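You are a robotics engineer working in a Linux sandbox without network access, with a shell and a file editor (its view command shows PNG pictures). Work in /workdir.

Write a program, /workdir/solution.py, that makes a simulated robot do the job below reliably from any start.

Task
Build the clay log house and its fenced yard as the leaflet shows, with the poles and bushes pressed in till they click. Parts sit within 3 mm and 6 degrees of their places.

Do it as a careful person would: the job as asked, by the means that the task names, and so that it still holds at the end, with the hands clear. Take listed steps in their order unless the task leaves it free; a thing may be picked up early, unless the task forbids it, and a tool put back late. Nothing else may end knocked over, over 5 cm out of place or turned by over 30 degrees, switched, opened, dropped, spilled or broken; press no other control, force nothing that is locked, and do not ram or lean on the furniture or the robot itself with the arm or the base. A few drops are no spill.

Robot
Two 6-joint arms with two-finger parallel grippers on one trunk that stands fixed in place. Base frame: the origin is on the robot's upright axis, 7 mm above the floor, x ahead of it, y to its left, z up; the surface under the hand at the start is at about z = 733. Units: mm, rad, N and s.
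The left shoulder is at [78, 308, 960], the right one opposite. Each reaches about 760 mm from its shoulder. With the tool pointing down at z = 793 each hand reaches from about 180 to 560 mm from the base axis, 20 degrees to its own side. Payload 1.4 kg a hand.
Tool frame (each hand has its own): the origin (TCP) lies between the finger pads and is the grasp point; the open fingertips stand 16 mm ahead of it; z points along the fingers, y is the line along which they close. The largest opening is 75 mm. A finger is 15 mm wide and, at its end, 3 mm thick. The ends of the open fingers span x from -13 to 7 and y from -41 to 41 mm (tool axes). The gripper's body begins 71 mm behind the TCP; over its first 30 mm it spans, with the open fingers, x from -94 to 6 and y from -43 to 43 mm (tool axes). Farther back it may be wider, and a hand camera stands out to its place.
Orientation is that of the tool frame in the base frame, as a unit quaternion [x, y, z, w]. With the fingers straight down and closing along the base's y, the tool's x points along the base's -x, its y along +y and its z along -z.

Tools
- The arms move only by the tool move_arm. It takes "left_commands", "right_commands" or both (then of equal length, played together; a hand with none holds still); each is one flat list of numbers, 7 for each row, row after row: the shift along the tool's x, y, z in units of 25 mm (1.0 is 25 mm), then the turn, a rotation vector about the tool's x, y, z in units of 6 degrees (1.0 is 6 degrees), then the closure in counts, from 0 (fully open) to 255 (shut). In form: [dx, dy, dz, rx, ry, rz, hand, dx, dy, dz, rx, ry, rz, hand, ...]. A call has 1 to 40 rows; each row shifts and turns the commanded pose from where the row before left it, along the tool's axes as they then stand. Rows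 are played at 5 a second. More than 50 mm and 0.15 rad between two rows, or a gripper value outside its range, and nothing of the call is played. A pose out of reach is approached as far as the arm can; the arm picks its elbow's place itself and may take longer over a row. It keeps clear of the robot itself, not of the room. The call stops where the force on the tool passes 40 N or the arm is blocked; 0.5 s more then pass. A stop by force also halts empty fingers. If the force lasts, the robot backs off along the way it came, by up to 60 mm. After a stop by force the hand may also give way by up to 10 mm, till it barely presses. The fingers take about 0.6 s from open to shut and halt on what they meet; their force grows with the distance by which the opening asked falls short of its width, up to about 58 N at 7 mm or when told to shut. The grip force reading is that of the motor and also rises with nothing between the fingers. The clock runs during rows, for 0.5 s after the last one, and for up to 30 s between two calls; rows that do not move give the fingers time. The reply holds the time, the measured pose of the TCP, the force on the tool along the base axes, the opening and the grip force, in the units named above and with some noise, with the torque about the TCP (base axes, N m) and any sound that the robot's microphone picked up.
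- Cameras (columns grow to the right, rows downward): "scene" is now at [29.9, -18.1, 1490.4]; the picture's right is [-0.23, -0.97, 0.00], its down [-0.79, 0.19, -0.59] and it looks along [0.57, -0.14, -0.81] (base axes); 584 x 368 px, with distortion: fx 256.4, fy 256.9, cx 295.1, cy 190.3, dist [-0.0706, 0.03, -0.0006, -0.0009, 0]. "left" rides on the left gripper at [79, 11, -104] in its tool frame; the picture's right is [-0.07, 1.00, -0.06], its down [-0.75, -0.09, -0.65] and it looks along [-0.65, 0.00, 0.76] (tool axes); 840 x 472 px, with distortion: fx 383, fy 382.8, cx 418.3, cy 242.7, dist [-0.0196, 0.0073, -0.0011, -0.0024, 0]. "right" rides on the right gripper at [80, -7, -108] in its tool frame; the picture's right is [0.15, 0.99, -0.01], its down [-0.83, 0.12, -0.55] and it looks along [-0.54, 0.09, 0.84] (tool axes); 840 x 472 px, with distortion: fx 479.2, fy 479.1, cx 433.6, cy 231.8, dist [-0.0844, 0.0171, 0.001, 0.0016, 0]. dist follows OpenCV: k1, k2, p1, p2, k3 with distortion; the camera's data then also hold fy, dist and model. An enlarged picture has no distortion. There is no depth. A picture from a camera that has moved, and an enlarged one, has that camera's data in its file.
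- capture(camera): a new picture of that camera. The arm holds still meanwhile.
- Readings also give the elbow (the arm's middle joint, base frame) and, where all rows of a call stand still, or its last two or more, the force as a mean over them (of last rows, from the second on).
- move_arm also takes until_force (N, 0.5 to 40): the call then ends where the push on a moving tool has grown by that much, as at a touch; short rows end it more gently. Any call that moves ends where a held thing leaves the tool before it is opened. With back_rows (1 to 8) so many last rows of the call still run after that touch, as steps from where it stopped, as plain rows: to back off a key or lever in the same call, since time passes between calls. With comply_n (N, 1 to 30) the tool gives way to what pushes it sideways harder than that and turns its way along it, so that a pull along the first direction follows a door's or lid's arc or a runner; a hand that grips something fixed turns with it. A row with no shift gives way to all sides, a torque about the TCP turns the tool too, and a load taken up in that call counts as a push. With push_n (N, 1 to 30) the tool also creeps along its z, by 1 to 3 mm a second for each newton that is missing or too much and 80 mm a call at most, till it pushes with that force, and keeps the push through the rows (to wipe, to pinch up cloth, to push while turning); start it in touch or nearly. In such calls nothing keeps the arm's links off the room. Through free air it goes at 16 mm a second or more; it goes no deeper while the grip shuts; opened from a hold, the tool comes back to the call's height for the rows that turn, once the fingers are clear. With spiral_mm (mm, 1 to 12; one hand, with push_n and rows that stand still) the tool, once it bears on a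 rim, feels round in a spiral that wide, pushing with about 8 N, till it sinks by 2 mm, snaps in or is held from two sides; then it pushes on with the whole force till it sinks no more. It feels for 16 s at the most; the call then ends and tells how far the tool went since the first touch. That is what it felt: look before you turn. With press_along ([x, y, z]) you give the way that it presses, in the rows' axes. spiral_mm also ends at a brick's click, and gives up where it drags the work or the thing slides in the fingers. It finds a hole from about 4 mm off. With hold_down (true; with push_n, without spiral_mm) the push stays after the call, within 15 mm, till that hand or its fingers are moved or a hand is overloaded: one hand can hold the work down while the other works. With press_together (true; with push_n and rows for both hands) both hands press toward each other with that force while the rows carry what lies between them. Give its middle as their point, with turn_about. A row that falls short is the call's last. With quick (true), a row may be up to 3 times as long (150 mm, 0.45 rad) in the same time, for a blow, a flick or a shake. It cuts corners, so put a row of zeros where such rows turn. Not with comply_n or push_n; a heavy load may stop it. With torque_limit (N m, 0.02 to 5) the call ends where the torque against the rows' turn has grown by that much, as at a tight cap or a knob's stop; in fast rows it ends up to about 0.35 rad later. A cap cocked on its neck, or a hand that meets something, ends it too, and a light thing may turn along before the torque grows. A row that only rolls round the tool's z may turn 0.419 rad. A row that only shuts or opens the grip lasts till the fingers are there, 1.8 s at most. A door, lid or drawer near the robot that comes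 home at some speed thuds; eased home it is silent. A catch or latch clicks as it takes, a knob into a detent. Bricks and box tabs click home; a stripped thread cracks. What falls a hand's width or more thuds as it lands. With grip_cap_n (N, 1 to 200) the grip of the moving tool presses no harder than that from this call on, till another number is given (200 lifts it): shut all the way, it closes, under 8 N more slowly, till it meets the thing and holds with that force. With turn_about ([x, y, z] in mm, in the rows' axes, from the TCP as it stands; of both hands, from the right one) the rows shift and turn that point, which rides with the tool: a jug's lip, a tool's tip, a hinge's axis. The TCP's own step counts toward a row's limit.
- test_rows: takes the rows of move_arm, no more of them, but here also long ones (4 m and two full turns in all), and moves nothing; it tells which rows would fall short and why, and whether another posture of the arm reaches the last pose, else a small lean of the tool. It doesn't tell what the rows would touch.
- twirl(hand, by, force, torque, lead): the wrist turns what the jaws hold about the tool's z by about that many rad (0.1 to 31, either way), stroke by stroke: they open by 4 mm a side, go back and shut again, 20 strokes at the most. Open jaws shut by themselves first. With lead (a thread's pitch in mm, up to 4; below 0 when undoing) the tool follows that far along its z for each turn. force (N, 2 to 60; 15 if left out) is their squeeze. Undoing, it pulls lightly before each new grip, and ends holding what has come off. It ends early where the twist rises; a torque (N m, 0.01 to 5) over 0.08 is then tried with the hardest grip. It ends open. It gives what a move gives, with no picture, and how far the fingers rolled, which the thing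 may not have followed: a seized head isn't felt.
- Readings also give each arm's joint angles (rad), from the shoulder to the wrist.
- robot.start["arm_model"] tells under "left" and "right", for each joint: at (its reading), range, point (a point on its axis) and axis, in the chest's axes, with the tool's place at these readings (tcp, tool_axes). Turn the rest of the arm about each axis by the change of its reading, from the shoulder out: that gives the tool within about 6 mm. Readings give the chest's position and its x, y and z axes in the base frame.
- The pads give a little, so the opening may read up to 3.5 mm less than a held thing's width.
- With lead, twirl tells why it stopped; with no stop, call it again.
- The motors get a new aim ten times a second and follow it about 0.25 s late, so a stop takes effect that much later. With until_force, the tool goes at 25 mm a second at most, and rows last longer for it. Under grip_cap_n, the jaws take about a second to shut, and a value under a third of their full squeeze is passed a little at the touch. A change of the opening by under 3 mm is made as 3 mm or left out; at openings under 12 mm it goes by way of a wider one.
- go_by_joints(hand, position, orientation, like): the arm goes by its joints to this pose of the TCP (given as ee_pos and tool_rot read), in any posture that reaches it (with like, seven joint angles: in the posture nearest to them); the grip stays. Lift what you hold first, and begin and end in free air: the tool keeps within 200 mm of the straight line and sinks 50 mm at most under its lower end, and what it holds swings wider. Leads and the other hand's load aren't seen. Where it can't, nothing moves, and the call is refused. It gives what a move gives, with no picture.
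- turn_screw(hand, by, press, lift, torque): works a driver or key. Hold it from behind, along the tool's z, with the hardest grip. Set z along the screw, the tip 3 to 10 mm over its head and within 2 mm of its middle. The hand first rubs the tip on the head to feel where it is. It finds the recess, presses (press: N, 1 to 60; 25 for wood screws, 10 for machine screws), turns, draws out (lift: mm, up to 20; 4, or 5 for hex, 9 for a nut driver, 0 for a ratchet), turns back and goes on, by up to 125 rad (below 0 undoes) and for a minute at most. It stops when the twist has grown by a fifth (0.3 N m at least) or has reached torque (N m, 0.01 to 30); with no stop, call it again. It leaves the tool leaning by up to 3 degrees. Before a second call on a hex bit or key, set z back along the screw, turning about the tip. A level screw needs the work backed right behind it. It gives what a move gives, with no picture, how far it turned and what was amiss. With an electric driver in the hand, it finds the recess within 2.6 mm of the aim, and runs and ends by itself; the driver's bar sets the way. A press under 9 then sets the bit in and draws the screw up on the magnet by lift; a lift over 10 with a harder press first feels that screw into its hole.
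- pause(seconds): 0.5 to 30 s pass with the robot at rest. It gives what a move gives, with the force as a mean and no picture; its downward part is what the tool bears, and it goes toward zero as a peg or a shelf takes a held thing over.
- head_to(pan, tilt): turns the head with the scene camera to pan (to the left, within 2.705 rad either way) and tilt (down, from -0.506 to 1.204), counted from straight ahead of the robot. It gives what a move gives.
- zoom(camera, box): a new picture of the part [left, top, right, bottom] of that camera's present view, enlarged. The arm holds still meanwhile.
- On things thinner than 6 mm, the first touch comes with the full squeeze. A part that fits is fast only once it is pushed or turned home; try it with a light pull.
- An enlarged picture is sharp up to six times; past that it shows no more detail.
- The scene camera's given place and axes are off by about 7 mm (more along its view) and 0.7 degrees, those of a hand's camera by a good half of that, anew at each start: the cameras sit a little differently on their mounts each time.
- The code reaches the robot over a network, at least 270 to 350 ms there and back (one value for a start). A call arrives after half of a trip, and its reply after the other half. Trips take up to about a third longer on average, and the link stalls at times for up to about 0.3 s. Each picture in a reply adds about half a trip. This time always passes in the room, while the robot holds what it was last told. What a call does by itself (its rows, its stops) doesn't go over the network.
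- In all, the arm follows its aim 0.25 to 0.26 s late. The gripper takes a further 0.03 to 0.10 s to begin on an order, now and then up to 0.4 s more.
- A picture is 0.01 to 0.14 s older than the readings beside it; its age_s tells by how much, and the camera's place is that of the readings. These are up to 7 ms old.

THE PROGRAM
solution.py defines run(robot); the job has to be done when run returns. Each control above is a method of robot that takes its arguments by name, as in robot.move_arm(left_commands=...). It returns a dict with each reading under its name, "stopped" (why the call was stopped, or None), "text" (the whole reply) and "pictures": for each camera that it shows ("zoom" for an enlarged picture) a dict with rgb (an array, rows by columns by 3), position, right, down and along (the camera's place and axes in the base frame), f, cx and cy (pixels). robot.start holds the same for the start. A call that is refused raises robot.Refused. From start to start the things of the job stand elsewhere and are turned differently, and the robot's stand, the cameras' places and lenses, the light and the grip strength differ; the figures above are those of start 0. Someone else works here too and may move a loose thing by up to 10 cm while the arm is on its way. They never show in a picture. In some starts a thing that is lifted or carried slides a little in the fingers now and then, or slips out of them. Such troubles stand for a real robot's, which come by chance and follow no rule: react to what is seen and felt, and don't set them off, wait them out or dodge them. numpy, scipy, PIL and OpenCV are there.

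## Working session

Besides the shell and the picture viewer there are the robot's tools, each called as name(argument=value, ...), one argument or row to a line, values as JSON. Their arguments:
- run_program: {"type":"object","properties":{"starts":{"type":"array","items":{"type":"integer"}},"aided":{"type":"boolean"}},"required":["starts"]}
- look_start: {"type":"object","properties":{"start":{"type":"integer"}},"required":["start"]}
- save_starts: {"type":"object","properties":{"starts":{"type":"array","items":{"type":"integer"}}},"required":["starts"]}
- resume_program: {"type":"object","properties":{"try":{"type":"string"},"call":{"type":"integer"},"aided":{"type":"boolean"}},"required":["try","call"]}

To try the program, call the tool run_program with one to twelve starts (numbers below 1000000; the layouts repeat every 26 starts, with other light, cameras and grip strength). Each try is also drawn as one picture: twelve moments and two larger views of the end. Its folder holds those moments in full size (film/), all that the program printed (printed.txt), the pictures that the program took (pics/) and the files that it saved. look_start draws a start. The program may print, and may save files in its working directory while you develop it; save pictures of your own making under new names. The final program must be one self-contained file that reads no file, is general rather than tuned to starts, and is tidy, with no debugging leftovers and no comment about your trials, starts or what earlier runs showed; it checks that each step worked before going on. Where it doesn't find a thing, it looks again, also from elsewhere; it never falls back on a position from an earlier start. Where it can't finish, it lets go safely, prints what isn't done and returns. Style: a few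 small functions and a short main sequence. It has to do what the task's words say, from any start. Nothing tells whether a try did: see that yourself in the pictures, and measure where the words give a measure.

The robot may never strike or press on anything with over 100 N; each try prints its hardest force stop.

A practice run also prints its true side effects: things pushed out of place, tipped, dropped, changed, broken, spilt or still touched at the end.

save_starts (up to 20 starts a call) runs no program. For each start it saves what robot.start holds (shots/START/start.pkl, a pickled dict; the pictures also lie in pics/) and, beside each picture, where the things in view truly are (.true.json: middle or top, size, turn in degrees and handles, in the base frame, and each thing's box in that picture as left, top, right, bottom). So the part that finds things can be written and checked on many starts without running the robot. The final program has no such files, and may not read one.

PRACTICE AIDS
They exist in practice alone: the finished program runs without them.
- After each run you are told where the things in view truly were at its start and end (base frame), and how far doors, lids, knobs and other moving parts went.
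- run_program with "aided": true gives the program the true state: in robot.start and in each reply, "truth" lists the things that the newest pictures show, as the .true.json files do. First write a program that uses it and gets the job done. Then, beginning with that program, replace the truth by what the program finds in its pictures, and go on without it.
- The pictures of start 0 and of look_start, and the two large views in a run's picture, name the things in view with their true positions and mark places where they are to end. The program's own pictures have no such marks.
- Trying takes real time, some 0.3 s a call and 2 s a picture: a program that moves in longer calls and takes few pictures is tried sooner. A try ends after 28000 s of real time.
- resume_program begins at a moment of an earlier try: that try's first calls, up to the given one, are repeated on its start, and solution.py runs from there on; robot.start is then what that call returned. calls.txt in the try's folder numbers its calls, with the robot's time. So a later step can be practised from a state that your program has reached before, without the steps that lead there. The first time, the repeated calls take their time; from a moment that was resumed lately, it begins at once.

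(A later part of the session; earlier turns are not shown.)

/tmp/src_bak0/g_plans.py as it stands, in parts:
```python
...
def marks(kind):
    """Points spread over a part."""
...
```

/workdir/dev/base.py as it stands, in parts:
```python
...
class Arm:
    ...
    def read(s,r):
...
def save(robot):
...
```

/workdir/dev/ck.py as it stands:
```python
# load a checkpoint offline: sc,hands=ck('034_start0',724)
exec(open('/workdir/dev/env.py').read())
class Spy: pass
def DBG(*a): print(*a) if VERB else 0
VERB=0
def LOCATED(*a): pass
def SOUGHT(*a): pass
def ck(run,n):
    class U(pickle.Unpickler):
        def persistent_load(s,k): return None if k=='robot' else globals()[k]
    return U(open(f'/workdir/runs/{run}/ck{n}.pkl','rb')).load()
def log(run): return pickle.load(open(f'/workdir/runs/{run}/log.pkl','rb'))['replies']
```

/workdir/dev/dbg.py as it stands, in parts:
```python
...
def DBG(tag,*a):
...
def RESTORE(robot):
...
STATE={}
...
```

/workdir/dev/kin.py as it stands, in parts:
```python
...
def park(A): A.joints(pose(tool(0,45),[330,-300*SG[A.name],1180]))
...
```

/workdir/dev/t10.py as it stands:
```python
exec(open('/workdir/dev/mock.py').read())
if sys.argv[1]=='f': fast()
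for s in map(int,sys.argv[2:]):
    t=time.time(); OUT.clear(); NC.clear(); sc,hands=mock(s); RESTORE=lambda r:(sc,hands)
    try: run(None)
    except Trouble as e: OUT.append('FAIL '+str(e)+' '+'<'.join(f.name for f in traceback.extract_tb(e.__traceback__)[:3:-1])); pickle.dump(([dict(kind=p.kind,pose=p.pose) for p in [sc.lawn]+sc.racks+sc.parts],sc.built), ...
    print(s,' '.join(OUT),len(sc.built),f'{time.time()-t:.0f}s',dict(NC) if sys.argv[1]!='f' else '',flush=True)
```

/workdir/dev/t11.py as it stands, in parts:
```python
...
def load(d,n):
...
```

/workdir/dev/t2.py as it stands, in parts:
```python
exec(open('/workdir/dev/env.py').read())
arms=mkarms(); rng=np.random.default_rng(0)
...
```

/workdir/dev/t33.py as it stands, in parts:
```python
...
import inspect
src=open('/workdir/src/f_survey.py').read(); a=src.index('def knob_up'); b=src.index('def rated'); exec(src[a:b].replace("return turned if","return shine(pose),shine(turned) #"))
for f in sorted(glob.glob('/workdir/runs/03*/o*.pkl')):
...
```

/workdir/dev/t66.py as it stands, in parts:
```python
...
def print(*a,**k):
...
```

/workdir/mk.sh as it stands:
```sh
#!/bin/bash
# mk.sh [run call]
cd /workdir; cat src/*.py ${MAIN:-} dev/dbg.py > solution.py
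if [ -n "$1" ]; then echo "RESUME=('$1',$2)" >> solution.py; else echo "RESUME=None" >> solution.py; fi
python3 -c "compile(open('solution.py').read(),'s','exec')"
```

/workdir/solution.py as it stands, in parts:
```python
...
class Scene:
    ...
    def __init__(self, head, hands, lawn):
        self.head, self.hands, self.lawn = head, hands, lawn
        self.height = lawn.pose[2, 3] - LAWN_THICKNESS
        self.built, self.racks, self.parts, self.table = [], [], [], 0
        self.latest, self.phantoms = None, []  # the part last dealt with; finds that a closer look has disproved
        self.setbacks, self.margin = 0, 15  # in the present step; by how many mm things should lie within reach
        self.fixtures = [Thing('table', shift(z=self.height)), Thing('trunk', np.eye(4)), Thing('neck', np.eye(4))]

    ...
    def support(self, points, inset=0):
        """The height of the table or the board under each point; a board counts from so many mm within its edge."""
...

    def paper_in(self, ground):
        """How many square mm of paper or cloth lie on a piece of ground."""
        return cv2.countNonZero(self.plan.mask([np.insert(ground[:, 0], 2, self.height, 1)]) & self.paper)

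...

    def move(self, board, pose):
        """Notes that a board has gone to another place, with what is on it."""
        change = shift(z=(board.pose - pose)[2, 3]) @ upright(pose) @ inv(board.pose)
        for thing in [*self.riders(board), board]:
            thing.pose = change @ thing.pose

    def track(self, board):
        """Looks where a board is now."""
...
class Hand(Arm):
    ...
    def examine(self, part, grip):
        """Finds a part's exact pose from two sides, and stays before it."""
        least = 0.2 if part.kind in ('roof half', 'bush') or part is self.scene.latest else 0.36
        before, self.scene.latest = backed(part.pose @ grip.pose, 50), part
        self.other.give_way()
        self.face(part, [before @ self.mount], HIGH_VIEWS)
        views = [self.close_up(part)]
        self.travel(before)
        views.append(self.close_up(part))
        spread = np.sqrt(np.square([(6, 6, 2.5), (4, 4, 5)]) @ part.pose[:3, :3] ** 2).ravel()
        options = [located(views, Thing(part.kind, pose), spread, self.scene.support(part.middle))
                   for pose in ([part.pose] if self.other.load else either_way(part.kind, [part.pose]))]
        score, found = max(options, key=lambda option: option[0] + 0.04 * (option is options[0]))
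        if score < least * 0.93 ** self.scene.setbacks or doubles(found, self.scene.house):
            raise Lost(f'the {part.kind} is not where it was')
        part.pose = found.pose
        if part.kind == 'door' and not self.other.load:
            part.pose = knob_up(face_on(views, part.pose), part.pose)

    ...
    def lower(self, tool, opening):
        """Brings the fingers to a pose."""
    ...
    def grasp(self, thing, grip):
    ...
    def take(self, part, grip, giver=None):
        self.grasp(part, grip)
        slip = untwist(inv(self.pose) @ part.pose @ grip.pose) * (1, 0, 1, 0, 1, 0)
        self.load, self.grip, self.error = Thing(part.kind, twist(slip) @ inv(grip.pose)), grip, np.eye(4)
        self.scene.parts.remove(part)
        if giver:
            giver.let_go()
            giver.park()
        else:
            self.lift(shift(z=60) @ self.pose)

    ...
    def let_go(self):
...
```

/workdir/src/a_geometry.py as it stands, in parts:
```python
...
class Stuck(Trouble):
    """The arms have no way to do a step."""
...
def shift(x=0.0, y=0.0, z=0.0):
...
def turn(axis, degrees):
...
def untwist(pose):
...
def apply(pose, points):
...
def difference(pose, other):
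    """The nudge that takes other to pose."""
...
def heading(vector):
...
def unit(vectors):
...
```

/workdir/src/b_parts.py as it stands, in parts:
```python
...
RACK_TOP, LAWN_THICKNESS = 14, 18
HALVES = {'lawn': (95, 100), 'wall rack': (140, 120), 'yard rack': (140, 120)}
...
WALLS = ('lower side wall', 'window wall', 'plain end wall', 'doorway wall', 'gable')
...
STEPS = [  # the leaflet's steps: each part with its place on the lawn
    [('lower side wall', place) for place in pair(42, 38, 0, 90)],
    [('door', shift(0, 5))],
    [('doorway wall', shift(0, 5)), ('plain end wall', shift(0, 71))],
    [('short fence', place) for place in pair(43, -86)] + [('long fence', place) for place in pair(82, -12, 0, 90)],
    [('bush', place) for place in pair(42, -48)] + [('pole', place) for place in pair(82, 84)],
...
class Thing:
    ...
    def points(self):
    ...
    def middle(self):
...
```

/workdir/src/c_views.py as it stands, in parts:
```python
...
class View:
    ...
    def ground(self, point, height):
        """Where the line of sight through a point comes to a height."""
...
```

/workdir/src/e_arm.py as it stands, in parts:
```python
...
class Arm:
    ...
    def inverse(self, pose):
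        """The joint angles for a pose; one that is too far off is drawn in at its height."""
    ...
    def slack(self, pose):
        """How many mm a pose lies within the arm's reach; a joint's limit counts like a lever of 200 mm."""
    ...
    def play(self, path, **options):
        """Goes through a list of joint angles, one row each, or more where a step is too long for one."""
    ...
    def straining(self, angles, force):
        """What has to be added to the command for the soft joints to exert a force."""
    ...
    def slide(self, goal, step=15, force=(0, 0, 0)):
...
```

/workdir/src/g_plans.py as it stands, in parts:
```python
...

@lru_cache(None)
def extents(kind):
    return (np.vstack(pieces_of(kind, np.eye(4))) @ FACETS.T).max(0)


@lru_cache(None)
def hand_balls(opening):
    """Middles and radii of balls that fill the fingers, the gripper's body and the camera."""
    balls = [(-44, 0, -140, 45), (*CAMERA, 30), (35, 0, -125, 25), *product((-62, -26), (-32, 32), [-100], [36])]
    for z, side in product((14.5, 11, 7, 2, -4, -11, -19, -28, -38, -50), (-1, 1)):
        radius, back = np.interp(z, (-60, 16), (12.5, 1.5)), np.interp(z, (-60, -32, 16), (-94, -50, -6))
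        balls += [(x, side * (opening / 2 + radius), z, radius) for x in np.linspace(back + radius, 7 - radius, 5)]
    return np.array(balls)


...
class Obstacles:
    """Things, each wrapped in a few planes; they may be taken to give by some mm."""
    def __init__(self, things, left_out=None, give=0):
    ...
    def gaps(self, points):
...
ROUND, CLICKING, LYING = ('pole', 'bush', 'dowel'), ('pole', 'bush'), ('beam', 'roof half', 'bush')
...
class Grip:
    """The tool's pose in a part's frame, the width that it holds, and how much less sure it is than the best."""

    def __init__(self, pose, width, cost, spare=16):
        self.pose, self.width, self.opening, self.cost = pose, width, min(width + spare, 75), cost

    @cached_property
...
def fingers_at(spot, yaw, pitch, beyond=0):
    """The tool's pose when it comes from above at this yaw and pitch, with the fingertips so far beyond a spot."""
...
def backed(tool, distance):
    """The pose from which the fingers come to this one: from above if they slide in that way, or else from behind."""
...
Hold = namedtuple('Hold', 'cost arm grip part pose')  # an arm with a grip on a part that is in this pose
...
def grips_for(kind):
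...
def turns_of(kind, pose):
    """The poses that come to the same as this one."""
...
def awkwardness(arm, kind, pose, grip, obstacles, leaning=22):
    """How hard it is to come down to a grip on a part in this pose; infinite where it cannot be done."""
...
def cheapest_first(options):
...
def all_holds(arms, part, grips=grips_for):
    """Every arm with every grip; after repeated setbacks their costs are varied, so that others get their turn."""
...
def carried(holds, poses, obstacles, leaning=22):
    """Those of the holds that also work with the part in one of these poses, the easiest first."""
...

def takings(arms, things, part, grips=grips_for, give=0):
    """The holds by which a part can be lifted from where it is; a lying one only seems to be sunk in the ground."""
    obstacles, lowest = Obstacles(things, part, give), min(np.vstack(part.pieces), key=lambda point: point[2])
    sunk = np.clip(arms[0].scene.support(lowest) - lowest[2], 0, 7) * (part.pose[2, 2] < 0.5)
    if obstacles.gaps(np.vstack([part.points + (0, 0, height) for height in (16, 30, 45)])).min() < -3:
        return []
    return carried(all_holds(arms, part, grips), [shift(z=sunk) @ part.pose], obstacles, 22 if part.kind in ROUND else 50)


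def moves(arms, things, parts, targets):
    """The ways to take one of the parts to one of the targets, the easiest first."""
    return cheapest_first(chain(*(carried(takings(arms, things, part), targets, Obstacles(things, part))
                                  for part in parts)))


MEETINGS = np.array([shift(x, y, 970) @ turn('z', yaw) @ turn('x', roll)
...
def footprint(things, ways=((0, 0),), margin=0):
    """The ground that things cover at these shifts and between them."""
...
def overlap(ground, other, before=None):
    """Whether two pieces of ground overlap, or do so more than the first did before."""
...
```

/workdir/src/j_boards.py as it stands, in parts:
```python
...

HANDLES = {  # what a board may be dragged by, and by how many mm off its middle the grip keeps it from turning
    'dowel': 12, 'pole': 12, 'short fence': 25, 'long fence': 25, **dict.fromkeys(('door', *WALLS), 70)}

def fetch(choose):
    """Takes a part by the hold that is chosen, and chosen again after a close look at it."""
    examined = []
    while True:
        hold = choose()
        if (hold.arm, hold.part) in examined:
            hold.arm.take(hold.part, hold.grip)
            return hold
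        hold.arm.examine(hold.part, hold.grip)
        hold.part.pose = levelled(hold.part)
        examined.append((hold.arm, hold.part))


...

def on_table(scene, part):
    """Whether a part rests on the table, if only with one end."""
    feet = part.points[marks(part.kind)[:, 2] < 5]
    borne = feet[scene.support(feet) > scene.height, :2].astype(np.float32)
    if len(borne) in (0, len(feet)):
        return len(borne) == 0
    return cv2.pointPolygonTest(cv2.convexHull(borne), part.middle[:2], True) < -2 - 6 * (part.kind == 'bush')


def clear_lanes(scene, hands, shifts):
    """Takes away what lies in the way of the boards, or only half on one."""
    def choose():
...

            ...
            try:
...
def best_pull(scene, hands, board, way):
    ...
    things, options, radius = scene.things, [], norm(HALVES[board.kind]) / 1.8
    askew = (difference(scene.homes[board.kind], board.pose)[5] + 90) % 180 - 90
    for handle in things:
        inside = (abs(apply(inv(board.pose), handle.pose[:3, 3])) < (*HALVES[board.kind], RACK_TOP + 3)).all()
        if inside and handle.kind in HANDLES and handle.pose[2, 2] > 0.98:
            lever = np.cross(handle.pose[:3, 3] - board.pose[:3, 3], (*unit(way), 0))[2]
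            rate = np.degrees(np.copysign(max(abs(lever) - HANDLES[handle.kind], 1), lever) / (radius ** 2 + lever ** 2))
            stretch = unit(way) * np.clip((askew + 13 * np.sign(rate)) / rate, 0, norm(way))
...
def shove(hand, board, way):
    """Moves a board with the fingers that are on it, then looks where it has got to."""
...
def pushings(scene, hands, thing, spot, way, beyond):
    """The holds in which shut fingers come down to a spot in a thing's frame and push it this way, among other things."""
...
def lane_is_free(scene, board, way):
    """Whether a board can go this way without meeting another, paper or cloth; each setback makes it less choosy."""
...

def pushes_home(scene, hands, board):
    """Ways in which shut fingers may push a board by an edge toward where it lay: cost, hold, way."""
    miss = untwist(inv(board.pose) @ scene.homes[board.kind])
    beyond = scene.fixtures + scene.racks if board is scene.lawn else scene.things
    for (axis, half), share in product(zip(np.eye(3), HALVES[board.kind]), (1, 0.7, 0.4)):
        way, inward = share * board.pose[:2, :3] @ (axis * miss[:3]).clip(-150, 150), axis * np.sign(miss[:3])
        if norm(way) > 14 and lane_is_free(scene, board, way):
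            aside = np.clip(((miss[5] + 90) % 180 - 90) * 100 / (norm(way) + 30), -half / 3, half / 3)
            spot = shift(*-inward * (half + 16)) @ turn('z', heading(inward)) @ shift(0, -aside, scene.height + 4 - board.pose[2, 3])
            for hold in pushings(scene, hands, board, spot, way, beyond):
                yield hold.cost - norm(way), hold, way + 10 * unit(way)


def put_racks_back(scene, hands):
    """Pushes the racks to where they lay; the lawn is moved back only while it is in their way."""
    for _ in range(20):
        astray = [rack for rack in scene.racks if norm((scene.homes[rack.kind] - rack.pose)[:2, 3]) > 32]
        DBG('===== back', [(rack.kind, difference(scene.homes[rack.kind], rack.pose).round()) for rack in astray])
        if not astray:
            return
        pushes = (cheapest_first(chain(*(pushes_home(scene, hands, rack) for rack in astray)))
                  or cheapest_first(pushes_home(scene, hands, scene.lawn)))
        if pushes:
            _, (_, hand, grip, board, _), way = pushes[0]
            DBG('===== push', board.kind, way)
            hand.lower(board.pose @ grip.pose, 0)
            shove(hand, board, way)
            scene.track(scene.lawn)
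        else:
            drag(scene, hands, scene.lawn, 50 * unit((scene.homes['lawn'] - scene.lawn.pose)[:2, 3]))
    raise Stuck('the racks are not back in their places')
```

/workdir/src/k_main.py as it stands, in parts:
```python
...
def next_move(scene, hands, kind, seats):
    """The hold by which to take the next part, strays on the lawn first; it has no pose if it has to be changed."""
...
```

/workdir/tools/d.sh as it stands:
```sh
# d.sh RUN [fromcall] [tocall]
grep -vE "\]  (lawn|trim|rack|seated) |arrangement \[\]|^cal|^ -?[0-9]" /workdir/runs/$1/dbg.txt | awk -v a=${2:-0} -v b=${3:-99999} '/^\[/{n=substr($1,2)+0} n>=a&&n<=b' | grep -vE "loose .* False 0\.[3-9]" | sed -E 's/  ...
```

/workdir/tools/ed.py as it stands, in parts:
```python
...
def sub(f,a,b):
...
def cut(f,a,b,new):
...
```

run_program(
  starts=[22],
  aided=true,
)

```text
start 22: the program ran to its end; ended at 8 s after 8 calls; force stops 0; side effects: none; picture: runs/054_start22/film.png
truly, at the start (base frame, mm): log house lawn middle [479.0, -147.0, 785.0], turned -103.0 degrees; lower side wall middle [441.0, 223.0, 769.0], turned 74.0 degrees; lower side wall middle [403.0, 92.0, 769.0], turned 74.0 degrees; doorway wall middle [692.0, 171.0, 764.0], turned -96.0 degrees; plain end wall middle [458.0, 76.0, 769.0], turned 74.0 degrees; window wall middle [553.0, 190.0, 764.0], turned 73.0 degrees; window wall middle [514.0, 60.0, 764.0], turned 74.0 degrees; log gable middle [608.0, 174.0, 783.0], turned 74.0 degrees; log gable middle [565.0, 28.0, 783.0], turned 74.0 degrees; plank door middle [389.0, -578.0, 768.0], turned 77.0 degrees; ridge beam middle [346.0, -534.0, 763.0], turned 74.0 degrees; roof half middle [488.0, -401.0, 789.0], turned 78.0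 degrees; roof half middle [496.0, -551.0, 784.0], turned -5.0 degrees; long fence middle [442.0, -392.0, 771.0], turned 74.0 degrees; long fence middle [414.0, -493.0, 771.0], turned 74.0 degrees; short fence middle [395.0, -361.0, 771.0], turned 74.0 degrees
truly, at the end (base frame, mm): log house lawn middle [479.0, -147.0, 785.0], turned -103.0 degrees; lower side wall middle [441.0, 223.0, 769.0], turned 74.0 degrees; lower side wall middle [403.0, 92.0, 769.0], turned 74.0 degrees; plain end wall middle [458.0, 76.0, 769.0], turned 74.0 degrees; window wall middle [514.0, 60.0, 764.0], turned 74.0 degrees; plank door middle [389.0, -578.0, 768.0], turned 77.0 degrees; ridge beam middle [346.0, -534.0, 763.0], turned 74.0 degrees; roof half middle [488.0, -401.0, 789.0], turned 78.0 degrees; roof half middle [496.0, -551.0, 784.0], turned -5.0 degrees; long fence middle [442.0, -392.0, 771.0], turned 74.0 degrees; long fence middle [414.0, -493.0, 771.0], turned 74.0 degrees; short fence middle [395.0, -361.0, 771.0], turned 74.0 degrees; short fence middle [374.0, -435.0, 771.0], turned 74.0 degrees; corner pole middle [343.0, -348.0, 785.0], turned -97.0 degrees; corner pole middle [328.0, -401.0, 785.0], turned -146.0 degrees; rose bush middle [142.0, -491.0, 756.0], turned 151.0 degrees
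[]
[]
[]
real s 8 cpu 1
```

```bash
cd /workdir && ls runs/054_start22/pics; python3 - <<'E'
from PIL import Image
import glob
fs=sorted(f for f in glob.glob('runs/054_start22/pics/*left.png') if '000_' not in f)
W=Image.new('RGB',(840*2,472*2))
for i,f in enumerate(fs): W.paste(Image.open(f).rotate(180),(840*(i%2),472*(i//2)))
W.save('v/a.png')
E
```

```text
000_left.json
000_left.png
000_right.json
000_right.png
000_scene.json
000_scene.png
004_left.json
004_left.png
007_left.json
007_left.png
009_left.json
009_left.png
```

View /workdir/v/a.png

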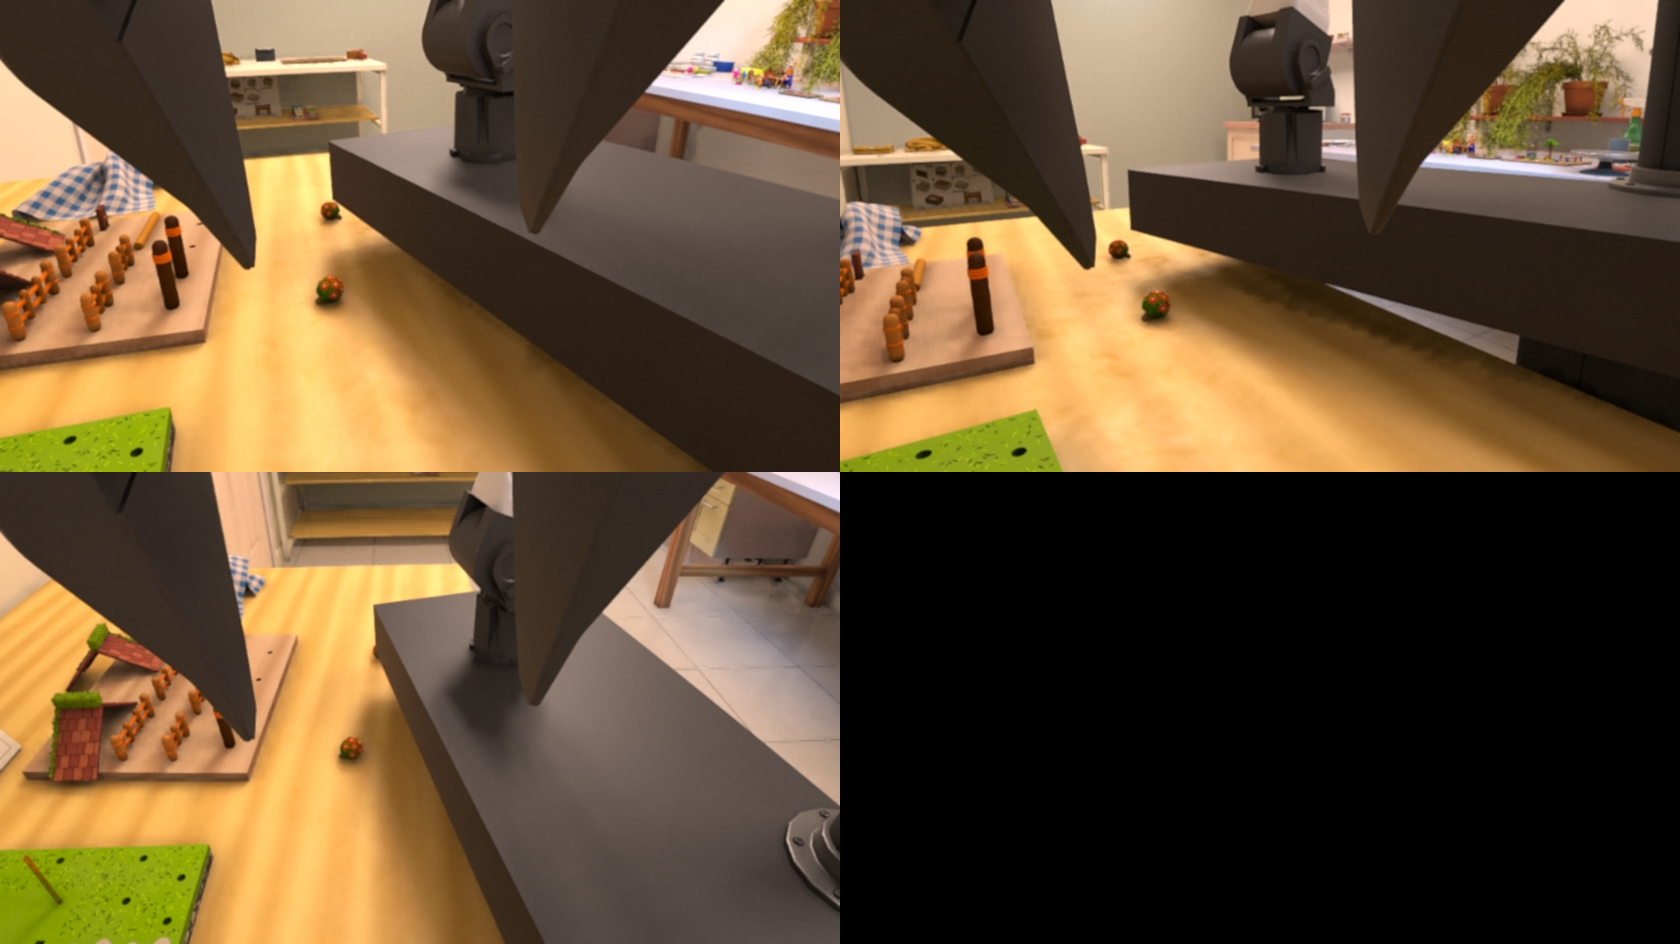

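```bash
cd /workdir && cat tools/ed.py; python3 - <<'E'
exec(open('tools/ed.py').read())
sub('g_plans','''    def __init__(self, pose, width, cost, spare=16):
        self.pose, self.width, self.opening, self.cost = pose, width, min(width + spare, 75), cost
''','''    def __init__(self, pose, width, cost, spare=16, approach=None):
        self.pose, self.width, self.opening, self.cost = pose, width, min(width + spare, 75), cost
        self.approach = approach or self  # how the tool stands before the fingers shut
''')
sub('g_plans','''@lru_cache(None)
def finger_balls(grip):''','''@lru_cache(None)
def slanted_grips(kind):
    """Grips that are approached at a slant, which reaches farther: a wall that stands free tips into line as they shut."""
    def approach(grip, slant):
        pivot = shift(*grip.pose[:3] @ (0, 0, 12, 1))
        slanted = Grip(pivot @ turn('x', slant) @ inv(pivot) @ grip.pose, grip.width + 19, 0)
        return Grip(shift(z=max(0, 2 - slanted.headroom)) @ slanted.pose, grip.width, 0, 19 + 9 * (kind == 'gable'))

    return [Grip(grip.pose, grip.width, grip.cost, approach=approach(grip, side * slant))
            for grip, side, slant in product(grips_for(kind), (-1, 1), (15, 25, 32, 39, 46))]


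@lru_cache(None)
def finger_balls(grip):''')
cut('g_plans','def takings(','def moves(','''def takings(arms, things, part, grips=grips_for, give=0):
    """The holds by which a part can be lifted from where it is; a lying one only seems to be sunk in the ground."""
    scene, obstacles = arms[0].scene, Obstacles(things, part, give)
    if obstacles.gaps(np.vstack([part.points + (0, 0, height) for height in (16, 30, 45)])).min() < -3:
        return []
    lowest = min(np.vstack(part.pieces), key=lambda point: point[2])
    pose = shift(z=np.clip(scene.support(lowest) - lowest[2], 0, 7) * (part.pose[2, 2] < 0.5)) @ part.pose
    holds = carried(all_holds(arms, part, grips), [pose], obstacles, 22 if part.kind in ROUND else 50)
    if holds or not (part.kind in WALLS and pose[2, 2] > 0.98 and scene.on_table(part)):
        return holds
    return cheapest_first(hold._replace(cost=hold.cost + awkwardness(hold.arm, None, pose, hold.grip.approach, obstacles, 50))
                          for hold in all_holds(arms, part, slanted_grips))


''')
cut('j_boards','def on_table(','def clear_lanes(','')
sub('j_boards','on_table(scene, part)','scene.on_table(part)')
sub('f_survey','''    def paper_in(self, ground):''','''    def on_table(self, part):
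        """Whether a part rests on the table, if only with one end."""
        feet = part.points[marks(part.kind)[:, 2] < 5]
        borne = feet[self.support(feet) > self.height, :2].astype(np.float32)
        if len(borne) in (0, len(feet)):
            return len(borne) == 0
        return cv2.pointPolygonTest(cv2.convexHull(borne), part.middle[:2], True) < -2 - 6 * (part.kind == 'bush')

    def paper_in(self, ground):''')
sub('h_hands','backed(part.pose @ grip.pose, 50), part','backed(part.pose @ grip.approach.pose, 50), part')
sub('h_hands','''        self.grasp(part, grip)
        slip = untwist(inv(self.pose) @ part.pose @ grip.pose)''','''        self.grasp(part, grip.approach)
        slip = untwist(inv(self.pose) @ part.pose @ grip.approach.pose)''')
E
grep -n "def takings" -A16 src/g_plans.py | head -20; python3 - <<'E'
exec(open('/workdir/dev/ck.py').read())
def nxt(sc):
    kind,place=list(chain(*STEPS))[len(sc.built)]; return kind,turns_of(kind,sc.lawn.pose@place)
for run,n in (('051_start22',230),('051_start23',578)):
    sc,hands=ck(run,n); kind,seats=nxt(sc); t0=time.time()
    try:
        h=next_move(sc,hands,kind,seats); print(kind,'->',h.part.kind,h.arm.name,round(h.cost,1),None if h.pose is None else untwist(h.pose).round(),'tool z',(h.part.pose@h.grip.approach.pose)[:3,2].round(2),'tips',apply(h.grip.approach.pose,(0,0,16)),apply(h.grip.pose,(0,0,16)),h.arm.slack(h.part.pose@h.grip.approach.pose))
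    except Trouble as t: print(t)
    print(time.time()-t0)
E
python3 dev/t10.py f 23 20 21 24 25
```

```text
def _p(f): return '/workdir/'+f if '/' in f else f'/workdir/src/{f}.py'
def sub(f,a,b):
    f=_p(f); s=open(f).read(); assert s.count(a)>=1,(f,a); open(f,'w').write(s.replace(a,b))
def cut(f,a,b,new):
    f=_p(f); s=open(f).read(); i=s.index(a); j=s.index(b,i+1) if b else len(s); open(f,'w').write(s[:i]+new+s[j:])
226:def takings(arms, things, part, grips=grips_for, give=0):
227-    """The holds by which a part can be lifted from where it is; a lying one only seems to be sunk in the ground."""
228-    scene, obstacles = arms[0].scene, Obstacles(things, part, give)
229-    if obstacles.gaps(np.vstack([part.points + (0, 0, height) for height in (16, 30, 45)])).min() < -3:
230-        return []
231-    lowest = min(np.vstack(part.pieces), key=lambda point: point[2])
232-    pose = shift(z=np.clip(scene.support(lowest) - lowest[2], 0, 7) * (part.pose[2, 2] < 0.5)) @ part.pose
233-    holds = carried(all_holds(arms, part, grips), [pose], obstacles, 22 if part.kind in ROUND else 50)
234-    if holds or not (part.kind in WALLS and pose[2, 2] > 0.98 and scene.on_table(part)):
235-        return holds
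236-    return cheapest_first(hold._replace(cost=hold.cost + awkwardness(hold.arm, None, pose, hold.grip.approach, obstacles, 50))
237-                          for hold in all_holds(arms, part, slanted_grips))
238-
239-
240-def moves(arms, things, parts, targets):
241-    """The ways to take one of the parts to one of the targets, the easiest first."""
242-    return cheapest_first(chain(*(carried(takings(arms, things, part), targets, Obstacles(things, part))
doorway wall -> doorway wall left 9.3 [ 350.  -31.  765.   -0.   -0. -114.] tool z [ 0.63  0.1  -0.77] tips [-21.    -2.48  20.71] [-21.     0.    19.83] 40.616357864462316
0.3671274185180664
window wall -> window wall left 6.3 [369. -48. 796.   0.   0. -33.] tool z [ 0.52  0.07 -0.85] tips [ 0.   -2.09 12.57] [ 0.    0.   10.83] 24.338625825996814
0.3489255905151367
23 lawn/dow[-86,21] lawn/dow[-83,20] lay:roof[315,375] lay:bush[246,-270] 20 18s 
20 lay:bush[306,-225] lawn/dow[-60,-17] lawn/dow[-48,-13] lay:bush[300,-216] 20 17s 
21 lay:beam[285,-300] lawn/dow[-164,-171] wall/low[-20,-20] lay:bush[330,-246] lay:beam[285,-300] lay:roof[510,-165] 20 19s 
24 lay:beam[510,-390] lay:bush[255,-231] yard/sho[-140,-80] lay:beam[525,-450] yard/doo[30,-70] lay:bush[261,255] lawn/dow[-111,-208] lawn/pol[22,42] push:lawn[24,158] push:yard[-34,119] push:yard[150,43] 20 21s 
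25 lay:roof[345,-510] lay:bush[246,-360] yard/lon[-50,-30] lay:bush[382,-349] lawn/dow[-115,-83] wall/low[-80,0] push:wall[87,16] push:yard[56,-4] push:lawn[1,95] push:yard[3,44] 20 18s 
```

```bash
cd /workdir && python3 - <<'E'
exec(open('tools/ed.py').read())
cut('g_plans','    def approach(grip, slant):','    return [Grip(grip.pose, grip.width, grip.cost, approach','''    def approach(grip, slant):
        tips = apply(grip.pose, (0, 0, 16))
        depth = marks(kind)[:, 2].max() - 5 - tips[2]
        pivot, spare = shift(*tips + (0, 0, depth / 2)), 13 + depth * abs(slant) / 60
        pose = pivot @ turn('x', slant) @ inv(pivot) @ grip.pose
        return Grip(shift(z=max(0, 2 - Grip(pose, grip.width + spare, 0).headroom)) @ pose, grip.width, 0, spare)

''')
import pickle,numpy as np
exec(open('/workdir/dev/env.py').read())
d=pickle.load(open('dev/sc22.pkl','rb'))
if len(d['parts'])==19:
    b=dict([p for p in d['parts'] if p['kind']=='bush'][0]); b['pose']=shift(142-218,-491+309)@b['pose']; d['parts'].append(b); pickle.dump(d,open('dev/sc22.pkl','wb'))
E
python3 dev/t10.py f 22 23; sed -n 1,102p src/c_views.py; grep -h "loose bush False" runs/05[01]*/dbg.txt | awk '{print $6}' | sort -n | uniq -c | awk '{printf "%s:%s ",$2,$1}'
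```

```text
the racks are not back in their places; looking again
the racks are not back in their places; looking again
the racks are not back in their places; looking again
The racks are not back in their places.
22 wall/pla[-60,60] lawn/dow[-128,115] lay:roof[510,-240] lay:bush[250,-322] push:wall[80,-23] lawn/sho[37,-33] lawn/sho[37,-33] push:lawn[71,-15] push:lawn[-5,-23] lawn/sho[-40,-29] push:lawn[32,-7] push:lawn[7,35] lawn/sho[-42,-26] push:lawn[34,-7] push:lawn[7,34] lawn/sho[-42,-26] push:lawn[34,-7] push:lawn[7,34] lawn/sho[-42,-26] push:lawn[34,-7] push:lawn[7,34] lawn/sho[-42,-26] push:lawn[34,-7] push:lawn[7,34] TROUBLE the racks are not back in their places lawn/sho[-42,-26] push:lawn[34,-7] push:lawn[7,34] lawn/sho[-42,-26] push:lawn[34,-7] push:lawn[7,34] lawn/sho[-42,-26] push:lawn[34,-7] push:lawn[7,34] lawn/sho[-42,-26] push:lawn[34,-7] push:lawn[7,34] lawn/sho[-42,-26] push:lawn[34,-7] push:lawn[7,34] lawn/sho[-42,-26] push:lawn[34,-7] push:lawn[7,34] lawn/sho[-42,-26] push:lawn[34,-7] TROUBLE the racks are not back in their places push:lawn[7,34] lawn/sho[-42,-26] push:lawn[34,-7] push:lawn[7,34] lawn/sho[-42,-26] push:lawn[34,-7] push:lawn[7,34] lawn/sho[-42,-26] push:lawn[34,-7] push:lawn[7,34] lawn/sho[-42,-26] push:lawn[34,-7] push:lawn[7,34] lawn/sho[-42,-26] push:lawn[34,-7] push:lawn[7,34] lawn/sho[-42,-26] push:lawn[34,-7] push:lawn[7,34] lawn/sho[-42,-26] TROUBLE the racks are not back in their places 20 53s 
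23 lawn/dow[-86,21] lawn/dow[-83,20] lay:roof[315,375] lay:bush[246,-270] 20 17s 

# ---------------------------------------------------------------- pictures

class View:
    """A picture without distortion, with its lens matrix and its camera's pose."""

    def __init__(self, rgb, lens, pose):
        self.rgb, self.lens, self.pose = rgb, lens, pose
        self.cover = self.grass = None  # what hides the thing sought; the lawn's colour in this picture's light

    @cached_property
    def colours(self):
        """Redness, blueness and, with less weight, brightness; shade changes them little."""
        return np.log(blur(self.rgb, 0.6) + 12) @ np.float32([[1, -1, 0], [0, -0.7, 0.7], [0.15, 0.2, 0.05]]).T

    def mask(self, pieces):
        image = np.zeros(self.rgb.shape[:2], np.uint8)
        for piece in pieces:
            if apply(inv(self.pose), piece)[:, 2].min() > 5:
                cv2.fillConvexPoly(image, cv2.convexHull(self.project(piece).round().astype(np.int32)), 1)
        return image

    def hide(self, pieces):
        """Marks what other things take up of the picture."""
        self.cover = cv2.dilate(self.mask(pieces), np.ones((5, 5)))

    def project(self, points):
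        rays = apply(inv(self.pose), points) @ self.lens.T
        return rays[..., :2] / np.maximum(rays[..., 2:], 5)

    def ray(self, pixels):
        pixels = np.asarray(pixels, float)
        return unit(np.insert(pixels, 2, 1, -1) @ inv(self.lens).T @ self.pose[:3, :3].T)

    def ground(self, point, height):
        """Where the line of sight through a point comes to a height."""
        sight = point - self.pose[:3, 3]
        return point + sight * (height - point[2]) / sight[2]

    def scale(self, point):
        """Pixels to the mm at a point."""
        return self.lens[0, 0] / max(apply(inv(self.pose), point)[2], 20)

    def flat(self, plane, half, step):
        """The picture laid onto a square of a plane, and the map from there to its own pixels."""
        grid = [[step, 0, -half], [0, step, -half], [0, 0, 1]]
        mapping = self.lens @ (inv(self.pose) @ plane)[:3, [0, 1, 3]] @ grid
        size = round(2 * half / step) + 1
        flags = cv2.INTER_LINEAR | cv2.WARP_INVERSE_MAP
        return cv2.warpPerspective(self.rgb, mapping, (size, size), flags=flags), mapping

    def locate(self, points, pixels, guess, level):
        """The pose, near a guess, of a board whose points show at these pixels; it lies about like the pose level."""
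        def misfits(change):
            pose = guess @ twist(change)
            return np.r_[(self.project(apply(pose, points)) - pixels).ravel(), 100 * pose[:3, 2] @ level[:3, :2]]

        return guess @ twist(least_squares(misfits, np.zeros(6), loss='soft_l1').x)


def as_view(picture):
    pose = shift(*picture['position'])
    pose[:3, :3] = Rotation.from_matrix(np.c_[picture['right'], picture['down'], picture['along']]).as_matrix()
    lens = np.array([[picture['f'], 0, picture['cx']], [0, picture['f'], picture['cy']], [0, 0, 1]])
    return View(picture['rgb'], lens, pose)


def enlarge(robot, camera, whole, point, times):
    """A new picture round a point, so many times larger than the camera's whole view."""
    size = np.array(robot.start['pictures'][camera]['rgb'].shape[1::-1])
    half = size / 2 / np.clip(times, 1, 6)
    middle = np.clip(whole.project(point), half, size - half)
    box = np.r_[middle - half, middle + half].round(2).tolist()
    return as_view(robot.zoom(camera=camera, box=box)['pictures']['zoom'])


def blur(image, sigma):
    return cv2.GaussianBlur(image.astype(np.float32), (0, 0), sigma)


def sample(image, pixels, outside=0):
    pixels = np.asarray(pixels, np.float32)
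    values = cv2.remap(image, pixels.reshape(len(pixels), -1, 2), None, cv2.INTER_LINEAR, borderValue=outside)
    return values.reshape(pixels.shape[:-1] + image.shape[2:])


def summit(scores):
    """Column and row of the highest score, to a fraction of a pixel."""
    inner = scores[1:-1, 1:-1]
    row, column = np.add(np.unravel_index(inner.argmax(), inner.shape), 1)
    before, top, after = np.c_[scores[row, column - 1:column + 2], scores[row - 1:row + 2, column]]
    return [column, row] + vertex(before, top, after)


def vertex(before, top, after):
    return np.clip((before - after) / (2 * np.minimum(before - 2 * top + after, -1e-6)), -1, 1)


def through(mapping, pixels):
    return cv2.perspectiveTransform(np.array([pixels], float), mapping)[0]


0.04:2 0.05:1 0.06:1 0.07:1 0.08:1 0.13:1 0.15:1 0.18:1 0.19:1 0.2:1 0.21:1 0.27:2 0.33:1 0.34:2 0.35:1 0.37:2 0.38:4 0.39:2 0.4:1 0.41:2 0.42:2 0.43:4 0.44:12 0.45:18 0.46:19 0.47:15 0.48:14 0.49:31 0.5:22 0.51:16 0.52:2 0.53:2 0.54:2 0.55:6 0.56:2 0.57:7 0.58:1 
```

```bash
cd /workdir && cat > /tmp/m2.py <<'E'
def run(robot):
    scene, hands = RESTORE(robot); STATE['scene']=scene
    L,R=hands
    wall,yard=scene.racks
    # slanted pushes on the wall rack's near edge
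    for slant in (-30,35):
        inward=wall.pose[:3,1]*np.sign(wall.pose[0,1]); edge=shift(*wall.pose[:2,3],scene.height+4)@turn('z',heading(inward))
        spot=inv(wall.pose)@edge@shift(-136,-136*np.tan(np.radians(slant)))
        way=45*(edge@turn('z',slant))[:2,0]
        hs=pushings(scene,hands,wall,spot,way,scene.fixtures)
        DBG('holds',len(hs))
        if hs:
            _,hand,grip,_,_=hs[0]; p0=wall.pose
            hand.lower(wall.pose@grip.pose,0); shove(hand,wall,way+10*unit(way)); DBG('SLANT',slant,way,difference(wall.pose,p0),untwist(grip.pose))
    for press in (8,14):
        spot=shift(45,-70,RACK_TOP); way=40*unit((yard.pose@spot-yard.pose)[:2,3])*(1 if press==8 else -1)
        holds=[Hold(0,R,Grip(fingers_at(spot,yaw,pitch),0,0,0),yard,None) for yaw in range(0,360,30) for pitch in (0,10)]
        h=carried(holds,[yard.pose],Obstacles(scene.things,yard))[0]; p0=yard.pose
        R.lower(shift(z=5)@yard.pose@h.grip.pose,0)
        R.slide(yard.pose@h.grip.pose,3,(0,0,-press))
        start=R.pose; w=np.append(way,0); force=(3+.6*press)*unit(w)
        for share in (.33,.66,1,1):
            goal=shift(*share*w)@start; a=R.inverse(goal)
            R.play(list(np.linspace(R.aim,a+R.straining(a,force-(0,0,press)),5)[1:]))
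            force=force+0.12*difference(goal,R.pose)[:3]*(1,1,0); DBG(' f',force,R.reply['right_wrist_force'],difference(R.pose,start))
        R.let_go(); R.park(); scene.track(yard); DBG('FRICTION',press,way,difference(yard.pose,p0))
E
MAIN=/tmp/m2.py ./mk.sh 051_start22 64
```

```text
(no output)
```

resume_program(
  try="051_start22",
  call=64,
)

```text
start 22: the program ran to its end; ended at 167 s after 64 calls; force stops 0; side effects: none; picture: runs/055_start22/film.png
truly, at the start (base frame, mm): log house lawn middle [479.0, -147.0, 785.0], turned -103.0 degrees; lower side wall middle [441.0, 223.0, 769.0], turned 74.0 degrees; lower side wall middle [403.0, 92.0, 769.0], turned 74.0 degrees; doorway wall middle [692.0, 171.0, 764.0], turned -96.0 degrees; plain end wall middle [458.0, 76.0, 769.0], turned 74.0 degrees; window wall middle [553.0, 190.0, 764.0], turned 73.0 degrees; window wall middle [514.0, 60.0, 764.0], turned 74.0 degrees; log gable middle [608.0, 174.0, 783.0], turned 74.0 degrees; log gable middle [565.0, 28.0, 783.0], turned 74.0 degrees; plank door middle [389.0, -578.0, 768.0], turned 77.0 degrees; ridge beam middle [346.0, -534.0, 763.0], turned 74.0 degrees; roof half middle [488.0, -401.0, 789.0], turned 78.0 degrees; roof half middle [496.0, -551.0, 784.0], turned -5.0 degrees; long fence middle [442.0, -392.0, 771.0], turned 74.0 degrees; long fence middle [414.0, -493.0, 771.0], turned 74.0 degrees; short fence middle [395.0, -361.0, 771.0], turned 74.0 degrees
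truly, at the end (base frame, mm): log house lawn middle [479.0, -147.0, 785.0], turned -103.0 degrees; lower side wall middle [497.0, 208.0, 769.0], turned 75.0 degrees; lower side wall middle [462.0, 76.0, 769.0], turned 75.0 degrees; doorway wall middle [707.0, 169.0, 764.0], turned -105.0 degrees; plain end wall middle [518.0, 62.0, 769.0], turned 75.0 degrees; window wall middle [609.0, 178.0, 764.0], turned 75.0 degrees; window wall middle [574.0, 47.0, 764.0], turned 75.0 degrees; log gable middle [665.0, 164.0, 783.0], turned 75.0 degrees; log gable middle [627.0, 17.0, 783.0], turned 75.0 degrees; plank door middle [387.0, -582.0, 768.0], turned 72.0 degrees; ridge beam middle [345.0, -537.0, 763.0], turned 72.0 degrees; roof half middle [492.0, -409.0, 789.0], turned 76.0 degrees; roof half middle [493.0, -554.0, 784.0], turned -2.0 degrees; long fence middle [447.0, -399.0, 771.0], turned 72.0 degrees; long fence middle [414.0, -498.0, 771.0], turned 72.0 degrees; short fence middle [400.0, -366.0, 771.0], turned 72.0 degrees
real s 121 cpu 6
```

```bash
cd /workdir && cat runs/055_start22/dbg.txt
```

```text
[64 0s] holds 9
[73 90s] hauled [ 38.2 -39.6] [ 32.8 -37.7   2.5   0.    1.    0. ] [-1.4, 1.4, 2.3]
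[80 99s]  rack 0.5870771 [-10.4  15.8   0.    0.    0.   -4. ]
[80 99s] SLANT -30 [ 31.3 -32.4] [ 22.4 -21.8   0.    0.    0.   -4. ] [ 81.3 136.   19.8 179.3   0.  -15.7]
[80 99s] holds 21
[90 114s] hauled [53.1 14.2] [52.5 15.2  2.9  0.1 -0.6  0.4] [-4.8, 1.4, 2.8]
[96 122s]  rack 0.5691005 [-16.1  -6.8   0.    0.    0.    5.5]
[96 122s] SLANT 35 [43.5 11.6] [36.4  8.5  0.   0.   0.   5.5] [-92.4 136.   19.8 179.3   0.  -15.7]
[104 133s]  f [-5.8 -2.3  0. ] [4.3, 2.0, 9.4] [-26.8  -3.8  -0.    0.2   3.5  -0.2]
[105 134s]  f [-4.7 -2.3  0. ] [5.3, 1.4, 8.3] [-34.2  -7.5   0.2   0.2   2.9  -0.2]
[106 136s]  f [-4.5 -2.3  0. ] [5.6, 2.0, 11.0] [-40.2 -11.1   0.1  -0.2   1.3  -0.3]
[107 138s]  f [-4.2 -2.4  0. ] [4.9, 1.1, 8.5] [-40.8 -11.1   0.3   0.    0.8  -0.2]
[113 145s]  rack 0.27847466 [-30.   -9.9   0.    0.    0.   -2.5]
[114 145s]  rack 0.3981938 [-39.9 -13.2   0.    0.    0.   -1.5]
[114 145s] FRICTION 8 [-38.3 -11.5] [-39.9 -13.2   0.    0.    0.   -1.5]
[119 155s]  f [5.6 2.3 0. ] [-4.8, 2.8, 5.4] [ 58.1   9.    1.1   1.5 -10.7   0.7]
[120 156s]  f [1.7 2.1 0. ] [-3.0, -1.8, 8.4] [57.4  8.9  0.2  0.9 -8.1  0.1]
[121 158s]  f [-0.5  2.1  0. ] [-1.8, -2.0, 11.3] [56.8 10.2 -0.1  0.8 -5.1  0. ]
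[122 160s]  f [-2.6  2.1  0. ] [1.4, -1.1, 11.3] [56.1 10.4 -0.   0.6 -4.4 -0.2]
[128 167s]  rack 0.48841172 [40.8 12.4  0.   0.   0.  -0.5]
[128 167s] FRICTION 14 [38.6 10.5] [40.8 12.4  0.   0.   0.  -0.5]
```

```bash
cd /workdir && python3 - <<'E'
exec(open('tools/ed.py').read())
cut('j_boards','def pushes_home(',None,'''def pushes_home(scene, hands, board):
    """Ways in which shut fingers may push a board by an edge toward where it lay: cost, hold, way."""
    miss, askew = scene.way_home(board)
    beyond = scene.fixtures + scene.racks if board is scene.lawn else scene.things
    for quarter, limit, share in product(range(4), (25, 0), (1, 0.7, 0.4)):
        inward = turn('z', 90 * quarter) @ shift(z=scene.height + 4 - board.pose[2, 3])
        slant = np.clip(heading(miss @ (board.pose @ inward)[:2, :2]), -limit, limit)
        course = (board.pose @ inward @ turn('z', slant))[:2, 0]
        way, back = share * np.clip(miss @ course, 0, 150 - 2 * abs(slant)) * course, HALVES[board.kind][quarter % 2] + 16
        gain = norm(miss) - norm(miss - way)
        if norm(way) > 14 and gain > 3 and lane_is_free(scene, board, way):
            aside = np.clip(askew * 100 / (norm(way) + 30), -back / 3.5, back / 3.5) + back * slant / 70
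            for hold in pushings(scene, hands, board, inward @ shift(-back, -aside), way, beyond):
                yield hold.cost - gain, hold, way + 10 * course


def put_racks_back(scene, hands):
    """Pushes the racks to where they lay; the lawn is pushed back first while it is in their way."""
    for _ in range(20):
        ways = {rack: scene.way_home(rack)[0] for rack in scene.racks}
        astray = [rack for rack in scene.racks if norm(ways[rack]) > min(32 + 3 * scene.setbacks, 44)]
        DBG('===== back', [(rack.kind, scene.way_home(rack)) for rack in astray])
        if not astray:
            return
        barred = any(overlap(footprint([rack], [(0, 0), ways[rack]]), footprint([scene.lawn])) for rack in astray)
        for boards in ([scene.lawn], astray) if barred else (astray, [scene.lawn]):
            if pushes := cheapest_first(chain(*(pushes_home(scene, hands, board) for board in boards))):
                break
        else:
            break
        _, (_, hand, grip, board, _), way = pushes[0]
        DBG('===== push', board.kind, way)
        hand.lower(board.pose @ grip.pose, 0)
        shove(hand, board, way)
        scene.track(scene.lawn)
    raise Stuck('the racks are not back in their places')
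''')
sub('j_boards','''    askew = (difference(scene.homes[board.kind], board.pose)[5] + 90) % 180 - 90
''','''    askew = scene.way_home(board)[1]
''')
cut('j_boards','HANDLES = {','def fetch(','''FIRM_HANDLES = {  # what a board may be dragged by, and by how many mm off its middle the grip keeps it from turning
    'dowel': 12, 'pole': 12, **dict.fromkeys(WALLS, 70)}
RACK_HANDLES = {**FIRM_HANDLES, 'short fence': 25, 'long fence': 25, 'door': 70}


''')
sub('j_boards','''    askew = scene.way_home(board)[1]
''','''    askew, handles = scene.way_home(board)[1], FIRM_HANDLES if board is scene.lawn else RACK_HANDLES
''')
sub('j_boards','handle.kind in HANDLES','handle.kind in handles')
sub('j_boards','- HANDLES[handle.kind]','- handles[handle.kind]')
sub('f_survey','''    def move(self, board, pose):''','''    def way_home(self, board):
        """The shift and the turn that take a board back to where it lay at first."""
        change = difference(self.homes[board.kind], board.pose)
        return change[:2], (change[5] + 90) % 180 - 90

    def move(self, board, pose):''')
sub('f_survey','''        self.built, self.racks, self.parts, self.table = [], [], [], 0
''','''        self.built, self.racks, self.parts, self.homes = [], [], [], {}
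        self.plan, self.paper, self.table = None, None, 0  # the picture from above, and what it shows of each
''')
E
cat dev/t66.py; W=200 tools/d.sh 051_start24 | grep -E "=====|hauled|ckpt" | tail -24
```

```text
# mock with sloppy drags and jittered layouts
exec(open('/workdir/dev/mock.py').read())
fast(); TRIES=8
_sh=shove
def clash(sc,b): return any(overlap(footprint([b]),footprint([o])) for o in [sc.lawn]+sc.racks if o is not b)
def jitter(sc,b,xy,yaw):
    old=b.pose; riders=sc.riders(b); loose=[p for p in sc.parts if not any(p in sc.riders(r) for r in sc.racks)]
    for k in (1,.7,.4,0):
        new=nudged(old,np.r_[xy*k,0,0,0,yaw*k]); g=footprint([Thing(b.kind,new)])
        if not any(overlap(g,footprint([o])) for o in [sc.lawn]+sc.racks+loose if o is not b): break
    sc.move(b,new)
def shove(hand,board,way):
    _sh(hand,board,way); jitter(hand.scene,board,-way*RS.uniform(0,.2)+RS.normal(0,5,2),RS.normal(0,2+norm(way)/25))
import builtins
def print(*a,**k):
    if 'looking again' not in str(a[0]): builtins.print(*a,**k)
for s in map(int,sys.argv[1:]):
    t=time.time(); OUT.clear(); sc,hands=mock(s%20); RS=np.random.RandomState(s); RESTORE=lambda r:(sc,hands)
    for b in [sc.lawn]+sc.racks: jitter(sc,b,RS.normal(0,12,2),RS.normal(0,20 if b is sc.lawn else 6))
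    sc.homes={r.kind:r.pose for r in sc.racks+[sc.lawn]}; yaw=heading(sc.lawn.pose[:,0])
    try: run(None)
    except Exception as e: OUT.append('FAIL '+repr(e)+' '+'<'.join(f.name for f in traceback.extract_tb(e.__traceback__)[:3:-1]))
    print(s,f'yaw {yaw:.0f}',' '.join(OUT),len(sc.built),f'{time.time()-t:.0f}s',flush=True)
[817] ===== drag lawn [23.5 44.1] left short fence [23.5 44.1]
[831] hauled [23.5 44.1] [21.5 42 -1.4 0.5 -0.3 -2.4] [-4.7, -10.5, 0.2]
[838] ===== back [('yard rack', array([111., 137., 0., 0., 0., -2.]))]
[838] ===== push lawn [133.9 44.5]
[851] hauled [133.9 44.5] [151.4 48.8 4 0.2 -3.9 0.8] [-10.1, 1.1, -1.9]
[858] ===== back [('yard rack', array([111., 137., 0., 0., 0., -2.]))]
[858] ===== drag lawn [-19.7 46 ] right short fence [-19.7 46 ]
[867] hauled [-19.7 46 ] [-23.5 37.6 3.9 -0.6 1.9 -0.9] [-0.5, -11.4, 5.6]
[873] ===== back [('yard rack', array([111., 137., 0., 0., 0., -2.]))]
[873] ===== push yard rack [-14.9 46 ]
[879] hauled [-14.9 46 ] [-18.7 52.4 -3.7 1.6 1 0.6] [4.9, -1.9, -1.7]
[886] ===== back [('yard rack', array([130., 87., 0., 0., 0., -2.]))]
[886] ===== drag lawn [-17.4 46.9] left short fence [-17.4 46.9]
[896] hauled [-17.4 46.9] [-10.4 50.3 -1.1 0.8 -1.2 0.3] [5.1, -6.9, 2.5]
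[903] ===== back [('yard rack', array([130., 87., 0., 0., 0., -2.]))]
[903] ===== push yard rack [-8.4 25.8]
[909] hauled [-8.4 25.8] [-11.4 31.7 -3.5 1.5 0.9 0.6] [0.1, -1.0, -1.4]
[916] ===== back [('yard rack', array([139., 58., 0., 0., 0., -2.]))]
[916] ===== drag lawn [-12.3 48.5] left short fence [-12.3 48.5]
[928] hauled [-12.3 48.5] [-1.4 58.5 -2 2 -2 0.6] [7.4, -4.6, -0.6]
[935] ===== back [('yard rack', array([139., 58., 0., 0., 0., -2.]))]
[935] ===== push yard rack [152.1 49.4]
[949] hauled [152.1 49.4] [157.9 50.8 1.5 0.6 -1.1 0.1] [-1.1, 0.3, 0.7]
[956] ===== back []
```

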